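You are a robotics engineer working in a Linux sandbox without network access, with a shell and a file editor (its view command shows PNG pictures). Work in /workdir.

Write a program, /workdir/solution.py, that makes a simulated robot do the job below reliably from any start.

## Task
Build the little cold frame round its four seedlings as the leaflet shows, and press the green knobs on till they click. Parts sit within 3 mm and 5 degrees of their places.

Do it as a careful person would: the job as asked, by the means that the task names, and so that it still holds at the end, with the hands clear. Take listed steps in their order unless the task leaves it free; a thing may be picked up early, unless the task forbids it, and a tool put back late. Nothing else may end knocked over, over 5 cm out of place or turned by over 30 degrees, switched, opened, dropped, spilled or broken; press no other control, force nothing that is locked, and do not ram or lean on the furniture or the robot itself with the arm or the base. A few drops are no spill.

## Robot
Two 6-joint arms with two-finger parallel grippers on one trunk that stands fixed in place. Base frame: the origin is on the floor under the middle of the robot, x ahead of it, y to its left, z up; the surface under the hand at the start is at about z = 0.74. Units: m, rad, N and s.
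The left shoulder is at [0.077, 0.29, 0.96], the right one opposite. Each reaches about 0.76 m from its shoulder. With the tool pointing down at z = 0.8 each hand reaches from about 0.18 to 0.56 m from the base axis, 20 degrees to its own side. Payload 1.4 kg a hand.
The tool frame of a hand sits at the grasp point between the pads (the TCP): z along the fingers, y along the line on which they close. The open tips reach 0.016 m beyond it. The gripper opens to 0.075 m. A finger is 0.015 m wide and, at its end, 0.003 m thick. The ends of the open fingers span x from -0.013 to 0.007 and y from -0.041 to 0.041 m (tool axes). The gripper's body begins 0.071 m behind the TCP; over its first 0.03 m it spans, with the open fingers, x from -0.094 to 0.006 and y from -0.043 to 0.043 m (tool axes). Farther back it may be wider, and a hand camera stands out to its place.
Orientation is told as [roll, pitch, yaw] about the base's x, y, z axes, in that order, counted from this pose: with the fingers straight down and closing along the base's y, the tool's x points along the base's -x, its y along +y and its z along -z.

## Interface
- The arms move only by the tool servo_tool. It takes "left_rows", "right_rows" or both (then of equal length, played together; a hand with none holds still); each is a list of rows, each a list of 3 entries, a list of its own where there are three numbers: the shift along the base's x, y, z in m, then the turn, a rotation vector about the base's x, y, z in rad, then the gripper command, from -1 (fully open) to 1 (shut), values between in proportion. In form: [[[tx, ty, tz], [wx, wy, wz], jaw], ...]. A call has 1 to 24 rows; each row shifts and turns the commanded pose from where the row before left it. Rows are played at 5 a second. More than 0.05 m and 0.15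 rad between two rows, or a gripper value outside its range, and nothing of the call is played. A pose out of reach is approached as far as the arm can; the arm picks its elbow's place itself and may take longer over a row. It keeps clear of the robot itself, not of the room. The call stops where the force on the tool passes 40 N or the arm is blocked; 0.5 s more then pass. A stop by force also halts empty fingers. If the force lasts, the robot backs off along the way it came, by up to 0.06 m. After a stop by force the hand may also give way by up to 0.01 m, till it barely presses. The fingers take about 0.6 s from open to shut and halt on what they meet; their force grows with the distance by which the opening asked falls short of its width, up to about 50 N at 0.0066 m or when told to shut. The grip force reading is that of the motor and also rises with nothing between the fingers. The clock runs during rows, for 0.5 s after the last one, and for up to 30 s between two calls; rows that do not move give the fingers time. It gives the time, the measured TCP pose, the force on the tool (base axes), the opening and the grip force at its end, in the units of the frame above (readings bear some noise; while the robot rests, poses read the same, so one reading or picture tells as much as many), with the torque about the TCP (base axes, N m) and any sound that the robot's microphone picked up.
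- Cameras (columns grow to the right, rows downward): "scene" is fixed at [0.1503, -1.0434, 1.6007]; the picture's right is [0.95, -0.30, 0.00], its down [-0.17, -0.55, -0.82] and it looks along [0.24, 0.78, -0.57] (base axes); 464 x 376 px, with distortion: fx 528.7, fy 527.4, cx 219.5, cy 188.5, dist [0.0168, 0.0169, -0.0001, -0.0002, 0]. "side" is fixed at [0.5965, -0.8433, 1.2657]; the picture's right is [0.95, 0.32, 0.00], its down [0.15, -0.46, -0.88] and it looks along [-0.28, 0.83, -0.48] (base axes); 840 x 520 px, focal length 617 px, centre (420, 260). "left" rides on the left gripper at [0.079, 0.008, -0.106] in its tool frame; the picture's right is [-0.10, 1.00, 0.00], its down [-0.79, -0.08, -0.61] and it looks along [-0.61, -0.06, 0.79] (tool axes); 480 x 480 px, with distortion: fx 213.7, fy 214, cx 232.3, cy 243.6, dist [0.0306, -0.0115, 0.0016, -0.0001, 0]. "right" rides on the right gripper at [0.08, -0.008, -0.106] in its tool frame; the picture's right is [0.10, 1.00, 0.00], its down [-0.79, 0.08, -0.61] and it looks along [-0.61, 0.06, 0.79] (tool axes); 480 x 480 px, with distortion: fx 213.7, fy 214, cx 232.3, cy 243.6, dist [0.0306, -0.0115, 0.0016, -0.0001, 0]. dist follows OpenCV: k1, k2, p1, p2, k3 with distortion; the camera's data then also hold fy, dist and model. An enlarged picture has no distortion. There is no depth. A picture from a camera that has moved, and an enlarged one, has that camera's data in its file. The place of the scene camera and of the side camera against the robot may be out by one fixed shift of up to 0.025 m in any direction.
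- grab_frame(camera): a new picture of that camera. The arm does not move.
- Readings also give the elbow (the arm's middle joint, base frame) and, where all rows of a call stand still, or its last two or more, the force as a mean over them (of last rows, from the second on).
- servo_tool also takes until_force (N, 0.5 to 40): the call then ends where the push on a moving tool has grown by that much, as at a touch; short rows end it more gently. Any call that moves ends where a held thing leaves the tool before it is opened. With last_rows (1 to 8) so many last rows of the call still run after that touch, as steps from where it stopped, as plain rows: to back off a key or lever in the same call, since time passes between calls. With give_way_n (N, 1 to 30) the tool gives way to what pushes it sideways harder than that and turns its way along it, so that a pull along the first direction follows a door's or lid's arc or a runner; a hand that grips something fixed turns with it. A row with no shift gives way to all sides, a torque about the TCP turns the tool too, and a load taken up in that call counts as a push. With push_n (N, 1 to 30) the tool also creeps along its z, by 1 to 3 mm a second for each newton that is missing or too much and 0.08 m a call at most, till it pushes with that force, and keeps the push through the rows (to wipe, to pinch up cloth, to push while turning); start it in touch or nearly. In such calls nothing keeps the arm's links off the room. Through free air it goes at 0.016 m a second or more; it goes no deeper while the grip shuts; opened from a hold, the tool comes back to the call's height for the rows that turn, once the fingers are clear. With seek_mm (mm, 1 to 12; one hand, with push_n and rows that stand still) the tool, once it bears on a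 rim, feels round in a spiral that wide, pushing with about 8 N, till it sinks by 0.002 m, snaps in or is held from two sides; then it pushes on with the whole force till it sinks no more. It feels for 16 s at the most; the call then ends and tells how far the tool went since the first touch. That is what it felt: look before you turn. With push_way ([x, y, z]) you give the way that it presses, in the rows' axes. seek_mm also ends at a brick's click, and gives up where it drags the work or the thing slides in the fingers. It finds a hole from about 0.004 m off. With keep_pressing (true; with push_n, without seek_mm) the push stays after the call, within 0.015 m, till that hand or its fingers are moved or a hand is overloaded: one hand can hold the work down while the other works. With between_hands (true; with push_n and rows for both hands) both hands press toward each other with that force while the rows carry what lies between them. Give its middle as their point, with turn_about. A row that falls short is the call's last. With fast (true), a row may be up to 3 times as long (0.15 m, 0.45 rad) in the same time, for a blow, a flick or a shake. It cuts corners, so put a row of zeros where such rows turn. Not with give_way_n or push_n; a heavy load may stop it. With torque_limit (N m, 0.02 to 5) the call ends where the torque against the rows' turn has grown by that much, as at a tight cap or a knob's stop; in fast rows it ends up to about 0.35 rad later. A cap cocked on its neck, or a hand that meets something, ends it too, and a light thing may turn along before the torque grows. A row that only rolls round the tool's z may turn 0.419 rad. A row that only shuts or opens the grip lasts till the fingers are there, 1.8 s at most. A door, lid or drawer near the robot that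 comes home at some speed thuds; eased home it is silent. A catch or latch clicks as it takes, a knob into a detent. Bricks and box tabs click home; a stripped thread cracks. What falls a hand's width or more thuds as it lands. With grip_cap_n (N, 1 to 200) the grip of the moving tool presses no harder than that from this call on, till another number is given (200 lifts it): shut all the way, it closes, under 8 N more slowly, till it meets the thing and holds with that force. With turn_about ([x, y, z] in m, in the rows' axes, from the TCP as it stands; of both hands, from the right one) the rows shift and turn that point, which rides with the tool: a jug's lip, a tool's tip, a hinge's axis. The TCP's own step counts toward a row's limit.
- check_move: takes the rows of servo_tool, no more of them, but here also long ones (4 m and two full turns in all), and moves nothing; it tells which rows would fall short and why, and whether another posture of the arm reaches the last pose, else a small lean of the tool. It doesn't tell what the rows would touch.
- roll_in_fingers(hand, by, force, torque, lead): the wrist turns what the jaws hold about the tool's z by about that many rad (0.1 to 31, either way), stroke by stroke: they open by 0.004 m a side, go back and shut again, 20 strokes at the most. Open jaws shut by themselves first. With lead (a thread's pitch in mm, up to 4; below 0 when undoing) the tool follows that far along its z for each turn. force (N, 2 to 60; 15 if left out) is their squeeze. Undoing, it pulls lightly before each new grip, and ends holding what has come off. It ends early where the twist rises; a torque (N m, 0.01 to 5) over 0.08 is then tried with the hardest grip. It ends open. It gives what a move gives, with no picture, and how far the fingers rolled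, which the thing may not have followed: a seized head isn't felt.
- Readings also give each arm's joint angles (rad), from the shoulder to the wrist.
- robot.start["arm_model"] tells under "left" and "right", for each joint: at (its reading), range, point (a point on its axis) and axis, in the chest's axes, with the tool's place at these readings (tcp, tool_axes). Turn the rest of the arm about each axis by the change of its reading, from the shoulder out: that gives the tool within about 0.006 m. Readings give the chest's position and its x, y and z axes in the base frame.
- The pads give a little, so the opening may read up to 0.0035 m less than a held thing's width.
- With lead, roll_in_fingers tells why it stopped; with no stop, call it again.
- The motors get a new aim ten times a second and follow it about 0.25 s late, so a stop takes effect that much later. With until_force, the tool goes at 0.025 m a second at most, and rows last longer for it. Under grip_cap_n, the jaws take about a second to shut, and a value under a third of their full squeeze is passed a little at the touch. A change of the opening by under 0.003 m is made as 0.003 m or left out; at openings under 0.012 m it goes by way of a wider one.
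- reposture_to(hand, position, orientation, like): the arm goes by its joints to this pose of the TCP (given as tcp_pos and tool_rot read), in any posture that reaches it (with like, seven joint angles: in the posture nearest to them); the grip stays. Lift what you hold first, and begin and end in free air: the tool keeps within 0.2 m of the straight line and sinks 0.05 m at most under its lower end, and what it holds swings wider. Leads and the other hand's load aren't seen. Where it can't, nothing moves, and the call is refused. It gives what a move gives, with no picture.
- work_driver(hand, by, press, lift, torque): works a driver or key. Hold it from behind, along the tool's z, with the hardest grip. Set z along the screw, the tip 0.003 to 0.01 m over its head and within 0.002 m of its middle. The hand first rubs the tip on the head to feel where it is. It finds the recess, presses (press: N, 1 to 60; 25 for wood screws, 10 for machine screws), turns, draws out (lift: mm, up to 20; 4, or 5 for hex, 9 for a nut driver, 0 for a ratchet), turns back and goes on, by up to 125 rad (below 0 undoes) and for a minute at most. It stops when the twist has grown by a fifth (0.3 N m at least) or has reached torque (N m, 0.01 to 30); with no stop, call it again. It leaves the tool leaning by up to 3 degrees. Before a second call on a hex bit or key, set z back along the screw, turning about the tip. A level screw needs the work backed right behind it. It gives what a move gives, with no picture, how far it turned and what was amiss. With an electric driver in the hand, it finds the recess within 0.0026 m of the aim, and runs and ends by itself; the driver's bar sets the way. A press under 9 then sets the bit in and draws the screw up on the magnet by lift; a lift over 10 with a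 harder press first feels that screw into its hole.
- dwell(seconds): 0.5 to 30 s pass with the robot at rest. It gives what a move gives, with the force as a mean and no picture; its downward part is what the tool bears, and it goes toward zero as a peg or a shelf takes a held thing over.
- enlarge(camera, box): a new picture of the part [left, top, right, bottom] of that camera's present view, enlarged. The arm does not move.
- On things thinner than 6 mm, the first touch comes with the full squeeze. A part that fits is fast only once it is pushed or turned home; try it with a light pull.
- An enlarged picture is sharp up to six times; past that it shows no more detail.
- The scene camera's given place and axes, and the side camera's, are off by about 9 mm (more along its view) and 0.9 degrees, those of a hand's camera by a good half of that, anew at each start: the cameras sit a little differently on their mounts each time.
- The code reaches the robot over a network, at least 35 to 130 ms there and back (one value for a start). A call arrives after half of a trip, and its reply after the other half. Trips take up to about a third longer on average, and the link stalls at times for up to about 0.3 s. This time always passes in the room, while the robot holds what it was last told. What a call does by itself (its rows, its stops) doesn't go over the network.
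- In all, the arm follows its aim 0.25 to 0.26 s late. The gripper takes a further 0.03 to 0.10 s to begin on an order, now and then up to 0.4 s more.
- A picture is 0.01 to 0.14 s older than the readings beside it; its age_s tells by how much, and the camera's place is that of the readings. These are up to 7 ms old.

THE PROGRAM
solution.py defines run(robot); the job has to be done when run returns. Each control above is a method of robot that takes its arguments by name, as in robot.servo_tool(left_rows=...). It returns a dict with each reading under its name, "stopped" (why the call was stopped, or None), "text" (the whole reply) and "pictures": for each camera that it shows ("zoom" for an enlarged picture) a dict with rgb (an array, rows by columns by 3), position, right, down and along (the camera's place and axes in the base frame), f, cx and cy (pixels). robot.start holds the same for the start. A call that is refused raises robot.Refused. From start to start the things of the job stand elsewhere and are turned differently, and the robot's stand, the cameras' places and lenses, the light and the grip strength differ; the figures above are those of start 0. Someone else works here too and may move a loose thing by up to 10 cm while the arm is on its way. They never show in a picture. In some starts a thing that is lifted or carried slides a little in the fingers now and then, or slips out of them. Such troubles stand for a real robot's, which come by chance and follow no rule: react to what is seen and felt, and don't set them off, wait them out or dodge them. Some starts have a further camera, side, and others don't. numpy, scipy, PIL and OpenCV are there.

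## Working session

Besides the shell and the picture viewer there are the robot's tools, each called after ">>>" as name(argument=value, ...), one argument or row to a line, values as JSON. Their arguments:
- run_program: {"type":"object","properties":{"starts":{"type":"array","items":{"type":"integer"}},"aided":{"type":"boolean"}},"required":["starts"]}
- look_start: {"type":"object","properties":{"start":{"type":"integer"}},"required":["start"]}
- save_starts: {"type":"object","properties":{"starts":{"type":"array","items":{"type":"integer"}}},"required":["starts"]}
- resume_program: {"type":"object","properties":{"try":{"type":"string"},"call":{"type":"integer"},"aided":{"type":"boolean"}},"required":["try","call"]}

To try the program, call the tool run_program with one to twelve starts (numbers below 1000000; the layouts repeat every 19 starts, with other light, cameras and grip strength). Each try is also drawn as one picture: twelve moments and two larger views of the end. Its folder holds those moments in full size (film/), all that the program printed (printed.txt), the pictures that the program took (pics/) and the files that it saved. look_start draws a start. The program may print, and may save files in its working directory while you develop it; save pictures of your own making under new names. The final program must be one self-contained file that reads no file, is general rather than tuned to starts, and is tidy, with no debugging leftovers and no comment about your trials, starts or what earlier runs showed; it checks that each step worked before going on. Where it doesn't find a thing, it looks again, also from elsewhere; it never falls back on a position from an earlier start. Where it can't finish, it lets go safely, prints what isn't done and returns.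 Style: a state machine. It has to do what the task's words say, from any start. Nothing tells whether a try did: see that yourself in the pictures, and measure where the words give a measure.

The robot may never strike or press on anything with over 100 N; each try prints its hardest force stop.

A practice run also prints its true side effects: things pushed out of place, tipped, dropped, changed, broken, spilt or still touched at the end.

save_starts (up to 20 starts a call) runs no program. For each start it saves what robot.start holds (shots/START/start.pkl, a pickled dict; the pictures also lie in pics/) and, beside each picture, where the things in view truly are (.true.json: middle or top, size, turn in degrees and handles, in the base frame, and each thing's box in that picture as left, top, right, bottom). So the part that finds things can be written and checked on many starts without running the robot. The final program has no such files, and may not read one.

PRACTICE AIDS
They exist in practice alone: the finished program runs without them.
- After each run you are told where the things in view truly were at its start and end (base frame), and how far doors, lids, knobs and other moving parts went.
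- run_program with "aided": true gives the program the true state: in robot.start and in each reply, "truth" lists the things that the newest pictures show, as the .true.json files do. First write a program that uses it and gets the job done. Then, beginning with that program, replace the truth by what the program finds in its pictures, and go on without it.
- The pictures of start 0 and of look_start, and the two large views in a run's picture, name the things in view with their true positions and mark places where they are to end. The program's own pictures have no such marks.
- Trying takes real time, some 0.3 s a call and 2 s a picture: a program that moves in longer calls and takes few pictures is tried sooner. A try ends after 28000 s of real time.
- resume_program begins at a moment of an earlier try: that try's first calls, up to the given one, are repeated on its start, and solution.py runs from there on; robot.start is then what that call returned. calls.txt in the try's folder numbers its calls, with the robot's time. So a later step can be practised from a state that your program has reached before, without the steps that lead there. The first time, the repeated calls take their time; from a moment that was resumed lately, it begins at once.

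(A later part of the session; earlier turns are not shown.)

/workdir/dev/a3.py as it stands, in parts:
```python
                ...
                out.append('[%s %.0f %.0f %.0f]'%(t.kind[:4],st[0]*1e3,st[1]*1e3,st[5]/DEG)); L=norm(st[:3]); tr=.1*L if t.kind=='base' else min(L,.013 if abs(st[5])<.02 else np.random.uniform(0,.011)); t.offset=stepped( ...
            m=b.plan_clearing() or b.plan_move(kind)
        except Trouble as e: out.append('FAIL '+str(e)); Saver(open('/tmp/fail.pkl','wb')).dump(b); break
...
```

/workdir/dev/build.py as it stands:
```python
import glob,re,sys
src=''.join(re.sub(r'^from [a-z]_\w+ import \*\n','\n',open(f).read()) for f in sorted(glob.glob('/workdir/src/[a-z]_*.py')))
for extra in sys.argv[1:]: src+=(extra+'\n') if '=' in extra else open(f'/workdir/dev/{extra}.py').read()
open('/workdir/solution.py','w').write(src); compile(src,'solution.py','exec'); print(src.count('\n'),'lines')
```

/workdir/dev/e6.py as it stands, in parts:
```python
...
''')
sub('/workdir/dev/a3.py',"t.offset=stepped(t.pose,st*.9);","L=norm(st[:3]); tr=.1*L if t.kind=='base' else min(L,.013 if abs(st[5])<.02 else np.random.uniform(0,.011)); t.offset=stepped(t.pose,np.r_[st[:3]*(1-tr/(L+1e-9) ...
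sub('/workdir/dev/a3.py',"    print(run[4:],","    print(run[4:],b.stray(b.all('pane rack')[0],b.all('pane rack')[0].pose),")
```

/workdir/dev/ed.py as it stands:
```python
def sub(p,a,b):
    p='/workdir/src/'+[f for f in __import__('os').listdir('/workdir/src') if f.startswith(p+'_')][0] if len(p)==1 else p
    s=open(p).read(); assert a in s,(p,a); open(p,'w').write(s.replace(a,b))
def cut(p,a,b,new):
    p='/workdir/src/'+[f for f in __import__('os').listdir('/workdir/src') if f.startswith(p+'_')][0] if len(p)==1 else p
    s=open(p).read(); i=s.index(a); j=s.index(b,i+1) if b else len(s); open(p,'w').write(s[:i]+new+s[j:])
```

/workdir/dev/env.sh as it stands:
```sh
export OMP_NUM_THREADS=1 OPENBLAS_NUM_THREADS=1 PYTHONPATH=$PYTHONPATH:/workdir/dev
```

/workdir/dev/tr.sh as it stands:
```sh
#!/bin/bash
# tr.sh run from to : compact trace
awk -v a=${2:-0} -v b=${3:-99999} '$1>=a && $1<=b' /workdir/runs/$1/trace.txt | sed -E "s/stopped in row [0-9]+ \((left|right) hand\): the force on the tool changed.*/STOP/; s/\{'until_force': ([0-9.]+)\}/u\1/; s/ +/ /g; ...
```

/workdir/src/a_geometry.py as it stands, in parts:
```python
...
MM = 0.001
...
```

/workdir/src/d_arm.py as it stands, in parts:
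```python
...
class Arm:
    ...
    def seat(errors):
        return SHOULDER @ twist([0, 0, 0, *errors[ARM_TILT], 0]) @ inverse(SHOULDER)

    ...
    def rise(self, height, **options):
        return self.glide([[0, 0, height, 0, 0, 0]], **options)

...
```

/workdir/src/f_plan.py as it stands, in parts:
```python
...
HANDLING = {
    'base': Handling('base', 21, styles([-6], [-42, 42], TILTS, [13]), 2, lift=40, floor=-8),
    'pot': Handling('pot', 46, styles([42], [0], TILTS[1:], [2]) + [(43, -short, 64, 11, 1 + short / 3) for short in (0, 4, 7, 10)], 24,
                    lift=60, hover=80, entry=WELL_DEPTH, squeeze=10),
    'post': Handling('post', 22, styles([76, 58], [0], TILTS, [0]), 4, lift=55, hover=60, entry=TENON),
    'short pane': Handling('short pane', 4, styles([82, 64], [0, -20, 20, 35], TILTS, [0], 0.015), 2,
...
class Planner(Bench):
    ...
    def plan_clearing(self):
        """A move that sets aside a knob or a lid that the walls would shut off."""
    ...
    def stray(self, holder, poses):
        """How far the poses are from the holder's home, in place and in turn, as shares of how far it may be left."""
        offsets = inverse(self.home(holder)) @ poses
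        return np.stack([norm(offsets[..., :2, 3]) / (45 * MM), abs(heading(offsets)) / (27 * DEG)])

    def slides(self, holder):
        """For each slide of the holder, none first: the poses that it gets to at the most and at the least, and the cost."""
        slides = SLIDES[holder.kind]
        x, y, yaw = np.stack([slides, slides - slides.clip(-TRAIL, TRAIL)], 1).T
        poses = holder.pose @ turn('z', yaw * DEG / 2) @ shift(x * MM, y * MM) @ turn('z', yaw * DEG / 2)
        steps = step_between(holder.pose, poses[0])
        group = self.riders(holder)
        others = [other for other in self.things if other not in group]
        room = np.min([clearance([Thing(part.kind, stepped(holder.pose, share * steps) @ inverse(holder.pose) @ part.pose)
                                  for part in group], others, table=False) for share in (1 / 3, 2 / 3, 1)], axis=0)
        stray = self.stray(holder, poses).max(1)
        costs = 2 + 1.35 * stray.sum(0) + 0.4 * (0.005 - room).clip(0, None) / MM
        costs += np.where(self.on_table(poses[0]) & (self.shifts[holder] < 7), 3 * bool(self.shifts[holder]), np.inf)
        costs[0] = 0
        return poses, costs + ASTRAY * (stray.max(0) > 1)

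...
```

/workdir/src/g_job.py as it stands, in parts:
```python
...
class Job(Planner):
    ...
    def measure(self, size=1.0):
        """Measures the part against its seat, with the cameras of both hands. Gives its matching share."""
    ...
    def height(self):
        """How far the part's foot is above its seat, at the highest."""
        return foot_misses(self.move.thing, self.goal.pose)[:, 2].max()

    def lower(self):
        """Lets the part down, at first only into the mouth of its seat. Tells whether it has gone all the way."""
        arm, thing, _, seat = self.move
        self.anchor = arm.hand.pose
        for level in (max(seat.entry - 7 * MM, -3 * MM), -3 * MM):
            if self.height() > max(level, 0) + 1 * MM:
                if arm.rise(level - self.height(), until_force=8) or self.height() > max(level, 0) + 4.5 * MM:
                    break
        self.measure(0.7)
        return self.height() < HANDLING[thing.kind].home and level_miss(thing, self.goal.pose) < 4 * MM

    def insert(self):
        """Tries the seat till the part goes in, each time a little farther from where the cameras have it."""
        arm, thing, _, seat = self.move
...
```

```bash
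cat /tmp/a.txt /tmp/b.txt; cat /tmp/bash_jobs.1000/21437f6460ec/stderr
```

```text
start70 [16.2   1.86] |pot [base -41 -9 25] CLEARl0 r30 r30 r20 l40 |post RELAYr40 r20 RELAYr40 l40 r50 r30 |shor [pane 0 0 52] l50 l20 |long l30 [pane -31 -51 -0] [pane -10 -17 -0] [pane 10 17 -0] [pane -10 -17 -0] [pane 10 17 -0] [pane -10 -17 -0] [pane -10 -17 -0] [pane -10 -17 -0] [pane -31 -51 -0] [pane -31 -51 -0] [pane -31 -51 -0] [pane -31 -51 -0] [pane -31 -51 -0] [pane -31 -51 -0] [pane -31 -51 -0] [pane -31 -51 -0] [pane -31 -51 -0] [pane -31 -51 -0] [pane -31 -51 -0] [pane -31 -51 -0] [pane -31 -51 -0] [pane -31 -51 -0] l30 |fram l20 72s
start70 [16.19  1.86] |pot [base -41 -9 25] CLEARl0 r30 r30 r20 l40 |post RELAYr40 r20 RELAYr40 l40 r50 r30 |shor [pane 0 0 52] l50 l20 |long l30 [pane -31 -51 -0] [pane 10 17 -0] [pane 10 17 -0] [pane -10 -17 -0] [pane -10 -17 -0] [pane -10 -17 -0] [pane -10 -17 -0] [pane -10 -17 -0] [pane -31 -51 -0] [pane -31 -51 -0] [pane -31 -51 -0] [pane -31 -51 -0] [pane -31 -51 -0] [pane -31 -51 -0] [pane -31 -51 -0] [pane -31 -51 -0] [pane -31 -51 -0] [pane -31 -51 -0] [pane -31 -51 -0] [pane -31 -51 -0] [pane -31 -51 -0] [pane -31 -51 -0] l30 |fram l20 66s
start70 [16.15  1.86] |pot [base -41 -9 25] CLEARl0 r30 r30 r20 l40 |post RELAYr40 r20 RELAYr40 l40 r50 r30 |shor [pane 0 0 52] l50 l20 |long l30 [pane -10 -17 -0] [pane -10 -17 -0] [pane -10 -17 -0] [pane -10 -17 -0] [pane -10 -17 -0] [pane -10 -17 -0] [pane -10 -17 -0] [pane -10 -17 -0] [pane -10 -17 -0] [pane -31 -51 -0] [pane -31 -51 -0] [pane -31 -51 -0] [pane -31 -51 -0] [pane -31 -51 -0] [pane -31 -51 -0] [pane -31 -51 -0] [pane -31 -51 -0] [pane -31 -51 -0] [pane -31 -51 -0] [pane -31 -51 -0] [pane -31 -51 -0] [pane -31 -51 -0] [pane -31 -51 -0] l30 74s
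start51 [16.53  1.86] |pot [base -41 -9 25] CLEARl0 r30 r30 r20 l40 |post RELAYr40 r20 RELAYr40 l40 r50 r30 |shor [pane 0 0 52] l50 l20 |long l30 [pane -11 -17 0] [pane -11 -17 0] [pane -11 -17 0] [pane -11 -17 0] [pane -11 -17 0] [pane -32 -51 0] [pane -32 -51 0] [pane -32 -51 0] [pane -32 -51 0] [pane -32 -51 0] [pane -32 -51 0] [pane -32 -51 0] [pane -32 -51 0] [pane -32 -51 0] [pane -32 -51 0] [pane -32 -51 0] [pane -32 -51 0] [pane -32 -51 0] [pane -32 -51 0] [pane -32 -51 0] l30 |fram l20 |knob r40 l20 63s
start51 [16.19  1.86] |pot [base -41 -9 25] CLEARl0 r30 r30 r20 l40 |post RELAYr40 r20 RELAYr40 l40 r50 r30 |shor [pane 0 0 52] l50 l20 |long l30 [pane -11 -17 0] [pane -11 -17 0] [pane -11 -17 0] [pane -11 -17 0] [pane 11 17 0] [pane -32 -51 0] [pane -32 -51 0] [pane -32 -51 0] [pane -32 -51 0] [pane -32 -51 0] [pane -32 -51 0] [pane -32 -51 0] [pane -32 -51 0] [pane -32 -51 0] [pane -32 -51 0] [pane -32 -51 0] [pane -32 -51 0] [pane -32 -51 0] [pane -32 -51 0] [pane -32 -51 0] l30 |fram l20 |knob r40 l20 60s
start32 [16.21  1.86] |pot [base -41 -10 25] CLEARl0 r30 r30 r20 l40 |post RELAYr40 r20 RELAYr40 l40 r50 r30 |shor [pane 0 0 52] l50 l20 |long l30 [pane -31 -51 0] [pane -10 -17 0] [pane 10 17 0] [pane -10 -17 0] [pane -10 -17 0] [pane -10 -17 0] [pane -31 -51 0] [pane -31 -51 0] [pane -31 -51 0] [pane -31 -51 0] [pane -31 -51 0] [pane -31 -51 0] [pane -31 -51 0] [pane -31 -51 0] [pane -31 -51 0] [pane -31 -51 0] [pane -31 -51 0] [pane -31 -51 0] [pane -31 -51 0] [pane -31 -51 0] l30 |fram l20 |knob r40 l20 58s
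start69 [0.05 0.86] |pot [base -14 -1 9] CLEARl0 r20 r30 r20 r40 |post l40 r0 r30 r30 |shor [pane 0 0 -25] l40 l20 |long l40 l20 |fram l20 |knob l30 l0 r40 l0 |lid r30 r20 42s
start71 [0.13 0.57] |pot l40 r30 r50 l30 |post l50 l30 l40 r30 |shor [pane 0 0 -17] l20 l20 |long l30 l20 |fram l20 |knob l20 l0 l0 r20 |lid l20 l20 20s
start72 [0.4  0.86] |pot CLEARl0 r40 r30 l40 r64:3.2/1.1 |post r50 l50 r40 r20 |shor [pane -28 2 -25] l20 l20 |long l20 l30 |fram l20 |knob l20 l20 l20 l0 |lid l20 l20 25s
start67 [0.49 0.86] |pot [base -15 -13 9] CLEARl0 CLEARl30 r40 l30 r30 r30 |post r50 RELAYr40 l10 r40 l40 |shor [pane -28 2 -25] l20 l20 |long l40 l20 |fram l20 |knob l30 l20 l20 l20 |lid l20 l20 45s
start55 [0.14 0.86] |pot [base -44 4 25] CLEARr20 CLEARl0 CLEARl0 r30 r30 r20 l50 |post RELAYr40 r20 RELAYr40 l40 r50 r30 |shor [pane 0 0 25] l50:1.0/2.1 l20 |long l30 l30 |fram l20 |knob r40 l0 l20 r20 |lid r30 r40 78s
start56 [0.04 0.57] |pot CLEARl0 l40 l30 r30 r50 |post r50 RELAYr20 l10 l40 r30 |shor [pane 0 0 -17] l20 l20 |long l30 l20 |fram l20 |knob l20 l20 l40 l30 |lid l20 r40 46s
start35 [0. 0.] |pot CLEARl0 r30 r20 r20 r20 |post r50 r40 r10 r20 |shor l40 l20 |long l30 l10 |fram l10 |knob r30 l40 l20 r20 |lid r30 r20 41s
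start36 [0.02 0.86] |pot [base -28 -2 9] CLEARl0 CLEARr20 r30 r30 l50 r20 |post RELAYr40 r20 RELAYr40 l50 r60 r40 |shor [pane 0 0 25] l40 l20 |long l40 l30 |fram l20 |knob l20 r40 l0 r20 |lid l40 r40 61s
start37 [0.11 0.57] |pot CLEARl0 l40 l30 r30 r50 |post r50 RELAYr20 l10 l40 r30 |shor [pane 0 0 -17] l20 l20 |long l30 l20 |fram l20 |knob l20 l20 l40 l30 |lid l20 r40 43s
start38 [0.83 0.86] |pot CLEARr30 r20 r40 r20 r50 |post l30 r40 r10 r20 |shor [pane -41 10 -25] l30 l20 |long l30 l20 |fram l20 |knob r30 r0 l20 l20 |lid l20 r20 36s
start39 [0.14 0.27] |pot CLEARl30 CLEARl20 l40 r30 r40 r50 |post r50 l40 r20:2.5/0.2 RELAYr30 l40 |shor [pane 0 0 -9] l20 l20 |long l40:1.2/2.9 l20 |fram l20 |knob l30 l20 l20 l20 |lid l20 l20 50s
start40 [0. 0.] |pot CLEARl20 CLEARl20 r20 r20 r30 r40 |post r30 r20 r10 r10 |shor l20 l20 |long l20 l10 |fram l0:2.3/0.3 |knob l40 l20 l20 l20 |lid r20 r20 49s
start41 [0.09 0.57] |pot CLEARl0 l20 l20 l30 r40 |post r30 l40 l30 l30 |shor [pane 0 0 -17] l20 l20 |long l10 l30 |fram l20 |knob l20 l20 l10 l20 |lid l20 l20 39s
start42 [0.05 0.86] |pot [base -39 21 0] CLEARl0 CLEARr30 r20 r20 r40 r30 |post r40 r10 r20 r30 |shor [pane 0 0 25] RELAYl20 r50 l20 |long l40 l30 |fram l30 |knob r40 r20 l20 r30 |lid r30 r20 54s
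start43 [0. 0.] |pot [base -28 14 -0] CLEARr0 CLEARr30 r20 r20 r30 r20 |post r40 r10 r20 r20 |shor l40:0.4/2.5 l20 |long l30 l20 |fram l10 |knob l20 r20 r20 r40 |lid r20 r20 40s
start44 [0. 0.] |pot CLEARr0 l0 r20 r20 r20 |post r50 r20 r20 r20 |shor l40 l20 |long l30 l10 |fram l0:2.0/0.7 |knob l40 r40 r20 l0 |lid r20 r20 28s
start45 [0. 0.] |pot l40 r20 r20 r40 |post r40 r40 r10 r20 |shor l20 l20 |long l10 l10 |fram l0 |knob l10 l30 l20 r30 |lid r20 r20 16s
start46 [0.07 0.27] |pot CLEARl20 r40 r30 l20 r40 |post r50 l40:1.8/3.3 r20 l40 |shor [pane 0 0 -9] l20 l20 |long l40:0.8/2.1 l30 |fram l20 |knob l20 l20 l20 l0 |lid l20 l30 26s
start49 [0.02 0.57] |pot r30 r20 l20 r60 |post l40 r40 r30 r20 |shor [pane 0 0 -17] l30 l20 |long l30 l20 |fram l20 |knob l20 r40 l20 l30 |lid l20 r30 19s
start66 [0.01 0.57] |pot CLEARl0 r30 r30 r60 l40 |post r50 RELAYr30 l20 r40 r20 |shor [pane 0 0 -17] l20 l20 |long l40 l20 |fram l20 |knob l30 l20 l20 r20 |lid l30 l20 38s
```

```bash
cd /workdir/dev; . ./env.sh; cat > e8.py <<'EOF'
from ed import *
sub('f',"costs = 2 + 1.35 * stray.sum(0) + 0.4","costs = 2 + (1.35 if holder is self.base else 0.8) * stray.sum(0) + 0.4")
sub('/workdir/dev/a3.py',"            if m:\n","            if m and not isinstance(m.seat,Seat):\n")
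sub('/workdir/dev/a3.py',"m=b.plan_clearing() or","m=m or b.plan_clearing() or")
EOF
python e8.py; (python a3.py 036_start70 034_start51 026_start32 036_start55 036_start56 > /tmp/a.txt &  python a3.py 033_start{35,39,41,42,43,46} 036_start66 > /tmp/b.txt; wait); cat /tmp/a.txt /tmp/b.txt
```

```text
start70 [0.17 0.67] |pot [base -41 -9 25] CLEARl0 r30 r30 r20 l40 |post RELAYr40 r20 RELAYr40 l40 r50 r30 |shor [pane 0 0 52] l50 l20 |long l30 RELAYl40 [pane 0 0 -34] l30 |fram l20 |knob r40 l20 r20 l20 |lid l20 r30 56s
start51 [0.22 0.  ] |pot [base -41 -9 25] CLEARl0 r30 r30 r20 l40 |post RELAYr40 r20 RELAYr40 l40 r50 r30 |shor [pane 0 0 52] l50 l20 |long l30 RELAYl40 [pane 12 7 -52] l10 |fram l20 |knob r40 l20 r20 l20 |lid l20 r30 57s
start32 [0.24 0.  ] |pot [base -41 -10 25] CLEARl0 r30 r30 r20 l40 |post RELAYr40 r20 RELAYr40 l40 r50 r30 |shor [pane 0 0 52] l50 l20 |long l30 RELAYl40 [pane 12 8 -52] l10 |fram l20 |knob r40 l20 r20 l20 |lid l20 r30 51s
start55 [0.07 0.86] |pot [base -44 4 25] CLEARr20 CLEARl0 CLEARl0 r30 r30 r20 l50 |post RELAYr40 r20 RELAYr40 l40 r50 r30 |shor [pane 0 0 25] l50:1.0/2.1 l20 |long l40 l30 |fram l20 |knob r40 l0 l20 r20 |lid r30 r40 74s
start56 [0.09 0.86] |pot CLEARl0 l40 l30 r30 r50 |post r50 RELAYr20 l10 l40 r30 |shor [pane 0 0 -25] l20 l20 |long l30 l20 |fram l20 |knob l20 l20 l40 l30 |lid l20 r40 40s
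start35 [0. 0.] |pot CLEARl0 r30 r20 r20 r20 |post r50 r40 r10 r20 |shor l40 l20 |long l30 l10 |fram l10 |knob r30 l40 l20 r20 |lid r30 r20 41s
start39 [0.08 0.27] |pot CLEARl30 CLEARl20 l40 r30 r40 r50 |post r50 l40 r20:2.5/0.2 RELAYr30 l40 |shor [pane 0 0 -9] l20 l20 |long l40:1.7/2.9 l20 |fram l20 |knob l30 l20 l20 l20 |lid l20 l20 56s
start41 [0.13 0.86] |pot CLEARl0 l20 l20 l30 r40 |post r30 l40 l30 l30 |shor [pane 0 0 -25] l20 l20 |long l20 l20 |fram l20 |knob l20 l20 l10 l20 |lid l20 l20 46s
start42 [0.03 0.86] |pot [base -39 21 0] CLEARl0 CLEARr30 r20 r20 r40 r30 |post r40 r10 r20 r30 |shor [pane 0 0 25] RELAYl20 r50 l20 |long l40 l30 |fram l30 |knob r40 r20 l20 r30 |lid r30 r20 67s
start43 [0. 0.] |pot [base -28 14 -0] CLEARr0 CLEARr30 r20 r20 r30 r20 |post r40 r10 r20 r20 |shor l40:0.4/2.5 l20 |long l30 l20 |fram l10 |knob l20 r20 r20 r40 |lid r20 r20 55s
start46 [0.02 0.57] |pot CLEARl20 r40 r30 l20 r40 |post r50 l40:1.8/3.3 r20 l40 |shor [pane 0 0 -17] l20 l20 |long l40:0.4/2.1 l30 |fram l20 |knob l20 l20 l20 l0 |lid l20 l30 37s
start66 [0.   0.86] |pot CLEARl0 r30 r30 r60 l40 |post r50 RELAYr30 l20 r40 r20 |shor [pane 0 0 -25] l20 l20 |long RELAYl20 l40 l10 |fram l20 |knob l30 l20 l20 r20 |lid l30 l20 42s
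```

```bash
cd /workdir; W=150 bash dev/tr.sh 036_start70 513 641 | grep -v "rows u10" | awk '/ fit /{s=$0; getline; sub(/^[0-9]+ /,"",$0); print s, $0; next}{print}' | sed 's/measure short pane//' | cut -c1-190
```

```text
513 STATE carry
514 fit 149 carry short pane [0.43] short 1.0/0.3 STATE insert
519 fit 150  [0.63 0.95 0.89 0.77 0.8 0.88] base 0.5/0.2 hand 1.9/0.4 hand 0.7/0.1 short 0.9/0.6 off [ 0.88 -1.23 129.2 ] [-0.7 -0.44 -0.39] miss 1.9
522 fit 151  [0.62 0.95 0.86 0.72 0.85 0.89] base 0.0/0.0 hand 2.4/0.3 hand 0.3/0.0 short 0.7/0.3 off [ 1.21 0.49 125.52] [ 0.25 -0.25 -0.24] miss 1.3
527 fit 152  [0.66 0.94 0.82 0.75 0.8 0.94] base 0.4/0.0 hand 1.9/0.5 hand 0.6/0.0 short 0.8/0.3 off [ 0.59 -0.72 94.36] [-0.25 -0.07 0.14] miss 1.1
528 l 1 rows u8 at [506.3, -24.1, 941.4] F [-1.1, 2.0, -0.2] w 3.1 g 56.9 STOP
530 fit 153  [0.66 0.97 0.83 0.75 0.8 0.87] base 0.2/0.1 hand 1.7/0.3 hand 0.4/0.1 short 0.2/0.3 off [ 3.69 -2.13 93.72] [-0.39 -0.49 0.47] miss 4.7
533 fit 154  [0.68 0.96 0.85 0.77 0.77 0.92] base 0.3/0.1 hand 1.0/0.4 hand 0.3/0.1 short 0.4/0.3 off [ 0.8 -0.91 92.19] [-0.39 0.08 0.04] miss 1.3
537 fit 155  [0.65 0.96 0.8 0.75 0.78 0.89] base 0.3/0.0 hand 0.3/0.2 hand 0.1/0.0 short 0.8/0.4 off [-0.12 1.31 95.13] [0.25 0.19 0.16] miss 1.5
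543 fit 156  [0.68 0.95 0.82 0.76 0.77 0.91] base 0.2/0.0 hand 1.1/0.4 hand 0.3/0.0 short 0.5/0.3 off [-0.15 0.92 94.37] [ 0.09 -0.11 -0. ] miss 0.9
544 l 1 rows u8 at [503.0, -22.4, 933.3] F [1.2, -1.7, 0.0] w 3.1 g 57.7 
545 l 3 rows u8 at [503.2, -23.0, 851.3] F [-0.1, 0.3, 0.1] w 3.1 g 56.8 
547 fit 157  [0.81 0.83 0.71 0.39 0.76 0.83] base 0.9/0.1 hand 3.4/0.3 hand 0.6/0.1 short 0.4/0.3 off [ 0.41 -0.15 4.03] [ 0.2 -0.21 0.06] miss 0.5
550 fit 158  [0.67 0.93 0.81 0.76 0.81 0.82] base 0.5/0.0 hand 2.5/0.4 hand 0.5/0.0 short 1.0/0.3 off [ 1.43 -1.32 93.32] [-0.18 -0.37 0.21] miss 2.1
553 fit 159  [0.65 0.92 0.81 0.77 0.82 0.85] base 0.1/0.0 hand 2.2/0.3 hand 0.1/0.0 short 0.4/0.3 off [-0.7 -0.8 96.67] [ 0. 0.15 -0.34] miss 1.3
554 l 1 rows u8 at [504.0, -21.3, 940.7] F [-1.9, 2.3, -1.0] w 3.1 g 56.9 STOP
556 fit 160  [0.66 0.91 0.81 0.79 0.79 0.87] base 0.1/0.0 hand 1.7/0.3 hand 0.4/0.0 short 0.3/0.7 off [-0.42 0.88 93.5 ] [ 0.1 0.37 -0.42] miss 1.4
560 fit 161  [0.68 0.9 0.8 0. 0.87 0.92] base 0.3/0.2 hand 3.3/0.3 hand 0.8/0.2 short 0.2/0.3 off [-0.44 0.71 96.56] [-0.04 0.37 -0.12] miss 1.0
561 l 1 rows u8 at [504.4, -20.5, 941.3] F [-1.8, 2.6, -0.1] w 3.1 g 56.7 STOP
563 fit 162  [0.68 0.9 0.81 0. 0.86 0.92] base 0.2/0.1 hand 1.8/0.3 hand 0.3/0.0 short 0.2/0.4 off [ 0.73 2.35 94.05] [ 0.47 0. -0.13] miss 2.6
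566 fit 163  [0.69 0.91 0.8 0. 0.86 0.88] base 0.5/0.0 hand 2.6/0.3 hand 0.6/0.0 short 0.4/0.3 off [-0.85 -0.05 96.84] [-0.07 0.43 -0.24] miss 1.0
567 l 1 rows u8 at [503.0, -20.9, 940.8] F [-1.1, 3.2, -1.3] w 3.1 g 57.0 STOP
569 fit 164  [0.68 0.91 0.85 0. 0.85 0.89] base 0.5/0.0 hand 1.6/0.3 hand 0.3/0.0 short 0.4/0.4 off [-1.38 1.84 93.53] [ 0.14 0.48 -0.29] miss 2.6
572 fit 165  [0.68 0.93 0.81 0. 0.84 0.91] base 0.3/0.0 hand 2.5/0.3 hand 0.4/0.0 short 0.4/0.4 off [-0.39 1.03 96.45] [-0.03 0.41 -0.15] miss 1.3
578 fit 166  [0.7 0.91 0.83 0. 0.84 0.93] base 0.5/0.0 hand 2.0/0.4 hand 0.5/0.0 short 0.2/0.4 off [ 2.03 -0.04 94.79] [-0.08 -0.03 0.31] miss 2.2
582 fit 167  [0.67 0.92 0.85 0. 0.82 0.91] base 0.1/0.0 hand 2.2/0.4 hand 0.2/0.0 short 0.4/0.3 off [ 1.15 -1.4 93.85] [ 0.06 -0.04 0.14] miss 2.0
583 l 1 rows u8 at [505.8, -25.3, 941.7] F [-0.4, 2.2, -0.1] w 3.1 g 57.4 STOP
585 fit 168  [0.65 0.91 0.79 0. 0.79 0.88] base 0.6/0.1 hand 2.0/0.3 hand 0.4/0.1 short 0.6/0.4 off [ 4.77 -1.57 93.81] [ 0.09 -0.9 0.47] miss 5.4
589 fit 169  [0.67 0.93 0.82 0.76 0.76 0.84] base 1.1/0.1 hand 2.4/0.2 hand 1.6/0.1 short 0.6/0.4 off [ 3.36 -0.83 95.86] [ 0.33 -0.55 0.39] miss 3.7
595 fit 170  [0.68 0.93 0.84 0.76 0.78 0.87] base 0.5/0.0 hand 2.6/0.4 hand 0.5/0.0 short 0.3/0.3 off [ 0.04 -2.16 97.43] [-0.58 -0.37 -0.26] miss 2.4
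601 fit 171  [0.63 0.93 0.82 0.74 0.75 0.86] base 0.4/0.0 hand 1.5/0.3 hand 0.5/0.0 short 0.5/0.2 off [-0.74 -0.69 95.06] [-0.44 -0.03 -0.27] miss 1.1
607 fit 172  [0.66 0.93 0.8 0.74 0.75 0.86] base 0.2/0.0 hand 1.5/0.3 hand 0.3/0.0 short 0.2/0.3 off [-0.24 0.97 94.94] [ 0.16 -0. 0.24] miss 1.2
608 l 1 rows u8 at [504.8, -19.3, 941.4] F [-2.4, 2.1, -0.6] w 3.1 g 57.2 STOP
610 fit 173  [0.69 0.93 0.84 0.73 0.72 0.85] base 0.3/0.1 hand 2.4/0.2 hand 0.3/0.1 short 1.3/0.3 off [ 0.9 2.84 94.49] [ 0.67 -0.19 0.25] miss 3.2
613 fit 174  [0.68 0.92 0.82 0.76 0.77 0.91] base 0.7/0.0 hand 1.7/0.2 hand 0.1/0.1 short 0.2/0.2 off [ 1.12 3.03 96.64] [ 0.49 -0.12 0.32] miss 3.5
619 fit 175  [0.68 0.94 0.82 0.76 0.79 0.9 ] base 0.6/0.0 hand 2.4/0.4 hand 0.7/0.0 short 0.7/0.3 off [ 0.94 -1.6 94.65] [-0.29 -0.13 -0.04] miss 1.9
625 fit 176  [0.66 0.93 0.82 0.75 0.77 0.86] base 0.2/0.1 hand 1.9/0.3 hand 0.3/0.0 short 0.4/0.3 off [-0.27 -3.28 96.36] [-0.1 -0.26 0.21] miss 3.5
631 fit 177  [0.67 0.9 0.79 0.73 0.81 0.84] base 0.4/0.1 hand 1.9/0.4 hand 0.7/0.1 short 0.4/0.3 off [-1.29 -2.82 97.69] [ 0.05 0.25 -0.22] miss 3.3
637 fit 178  [0.69 0.92 0.82 0.76 0.8 0.86] base 0.6/0.1 hand 1.1/0.3 hand 0.5/0.1 short 0.4/0.3 off [-1.36 -2.17 93.67] [ 0.02 -0.08 0.11] miss 2.6
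638 l 1 rows u8 at [501.6, -23.3, 933.3] F [1.1, -2.4, 1.4] w 3.1 g 56.8 
639 l 3 rows u8 at [501.6, -24.4, 849.3] F [-0.6, -0.2, 0.6] w 3.1 g 57.4 
641 fit 179  [0.76 0.71 0.64 0.33 0.71 0.82] base 0.6/0.3 hand 1.4/0.2 hand 0.8/0.3 short 0.6/0.5 off [-0.18 -0.15 1.87] [ 0.39 -0.15 0.49] miss 0.6
641 STATE release
```

```bash
cd /workdir/dev; . ./env.sh; cat > e9.py <<'EOF'
from ed import *
sub('g','''        self.measure(0.7)
        return self.height() <''','''        self.measure(0.7)
        if HANDLING[thing.kind].home < self.height() < seat.entry - 3 * MM:
            arm.rise(-3 * MM - self.height(), until_force=10)
            self.measure(0.7)
        return self.height() <''')
EOF
python e9.py; python build.py suffix; rm -rf ../runs/03[0-2]*/fits ../runs/03[0-2]*/pics; cp -r ../src ../src_039
```

```text
2437 lines
```

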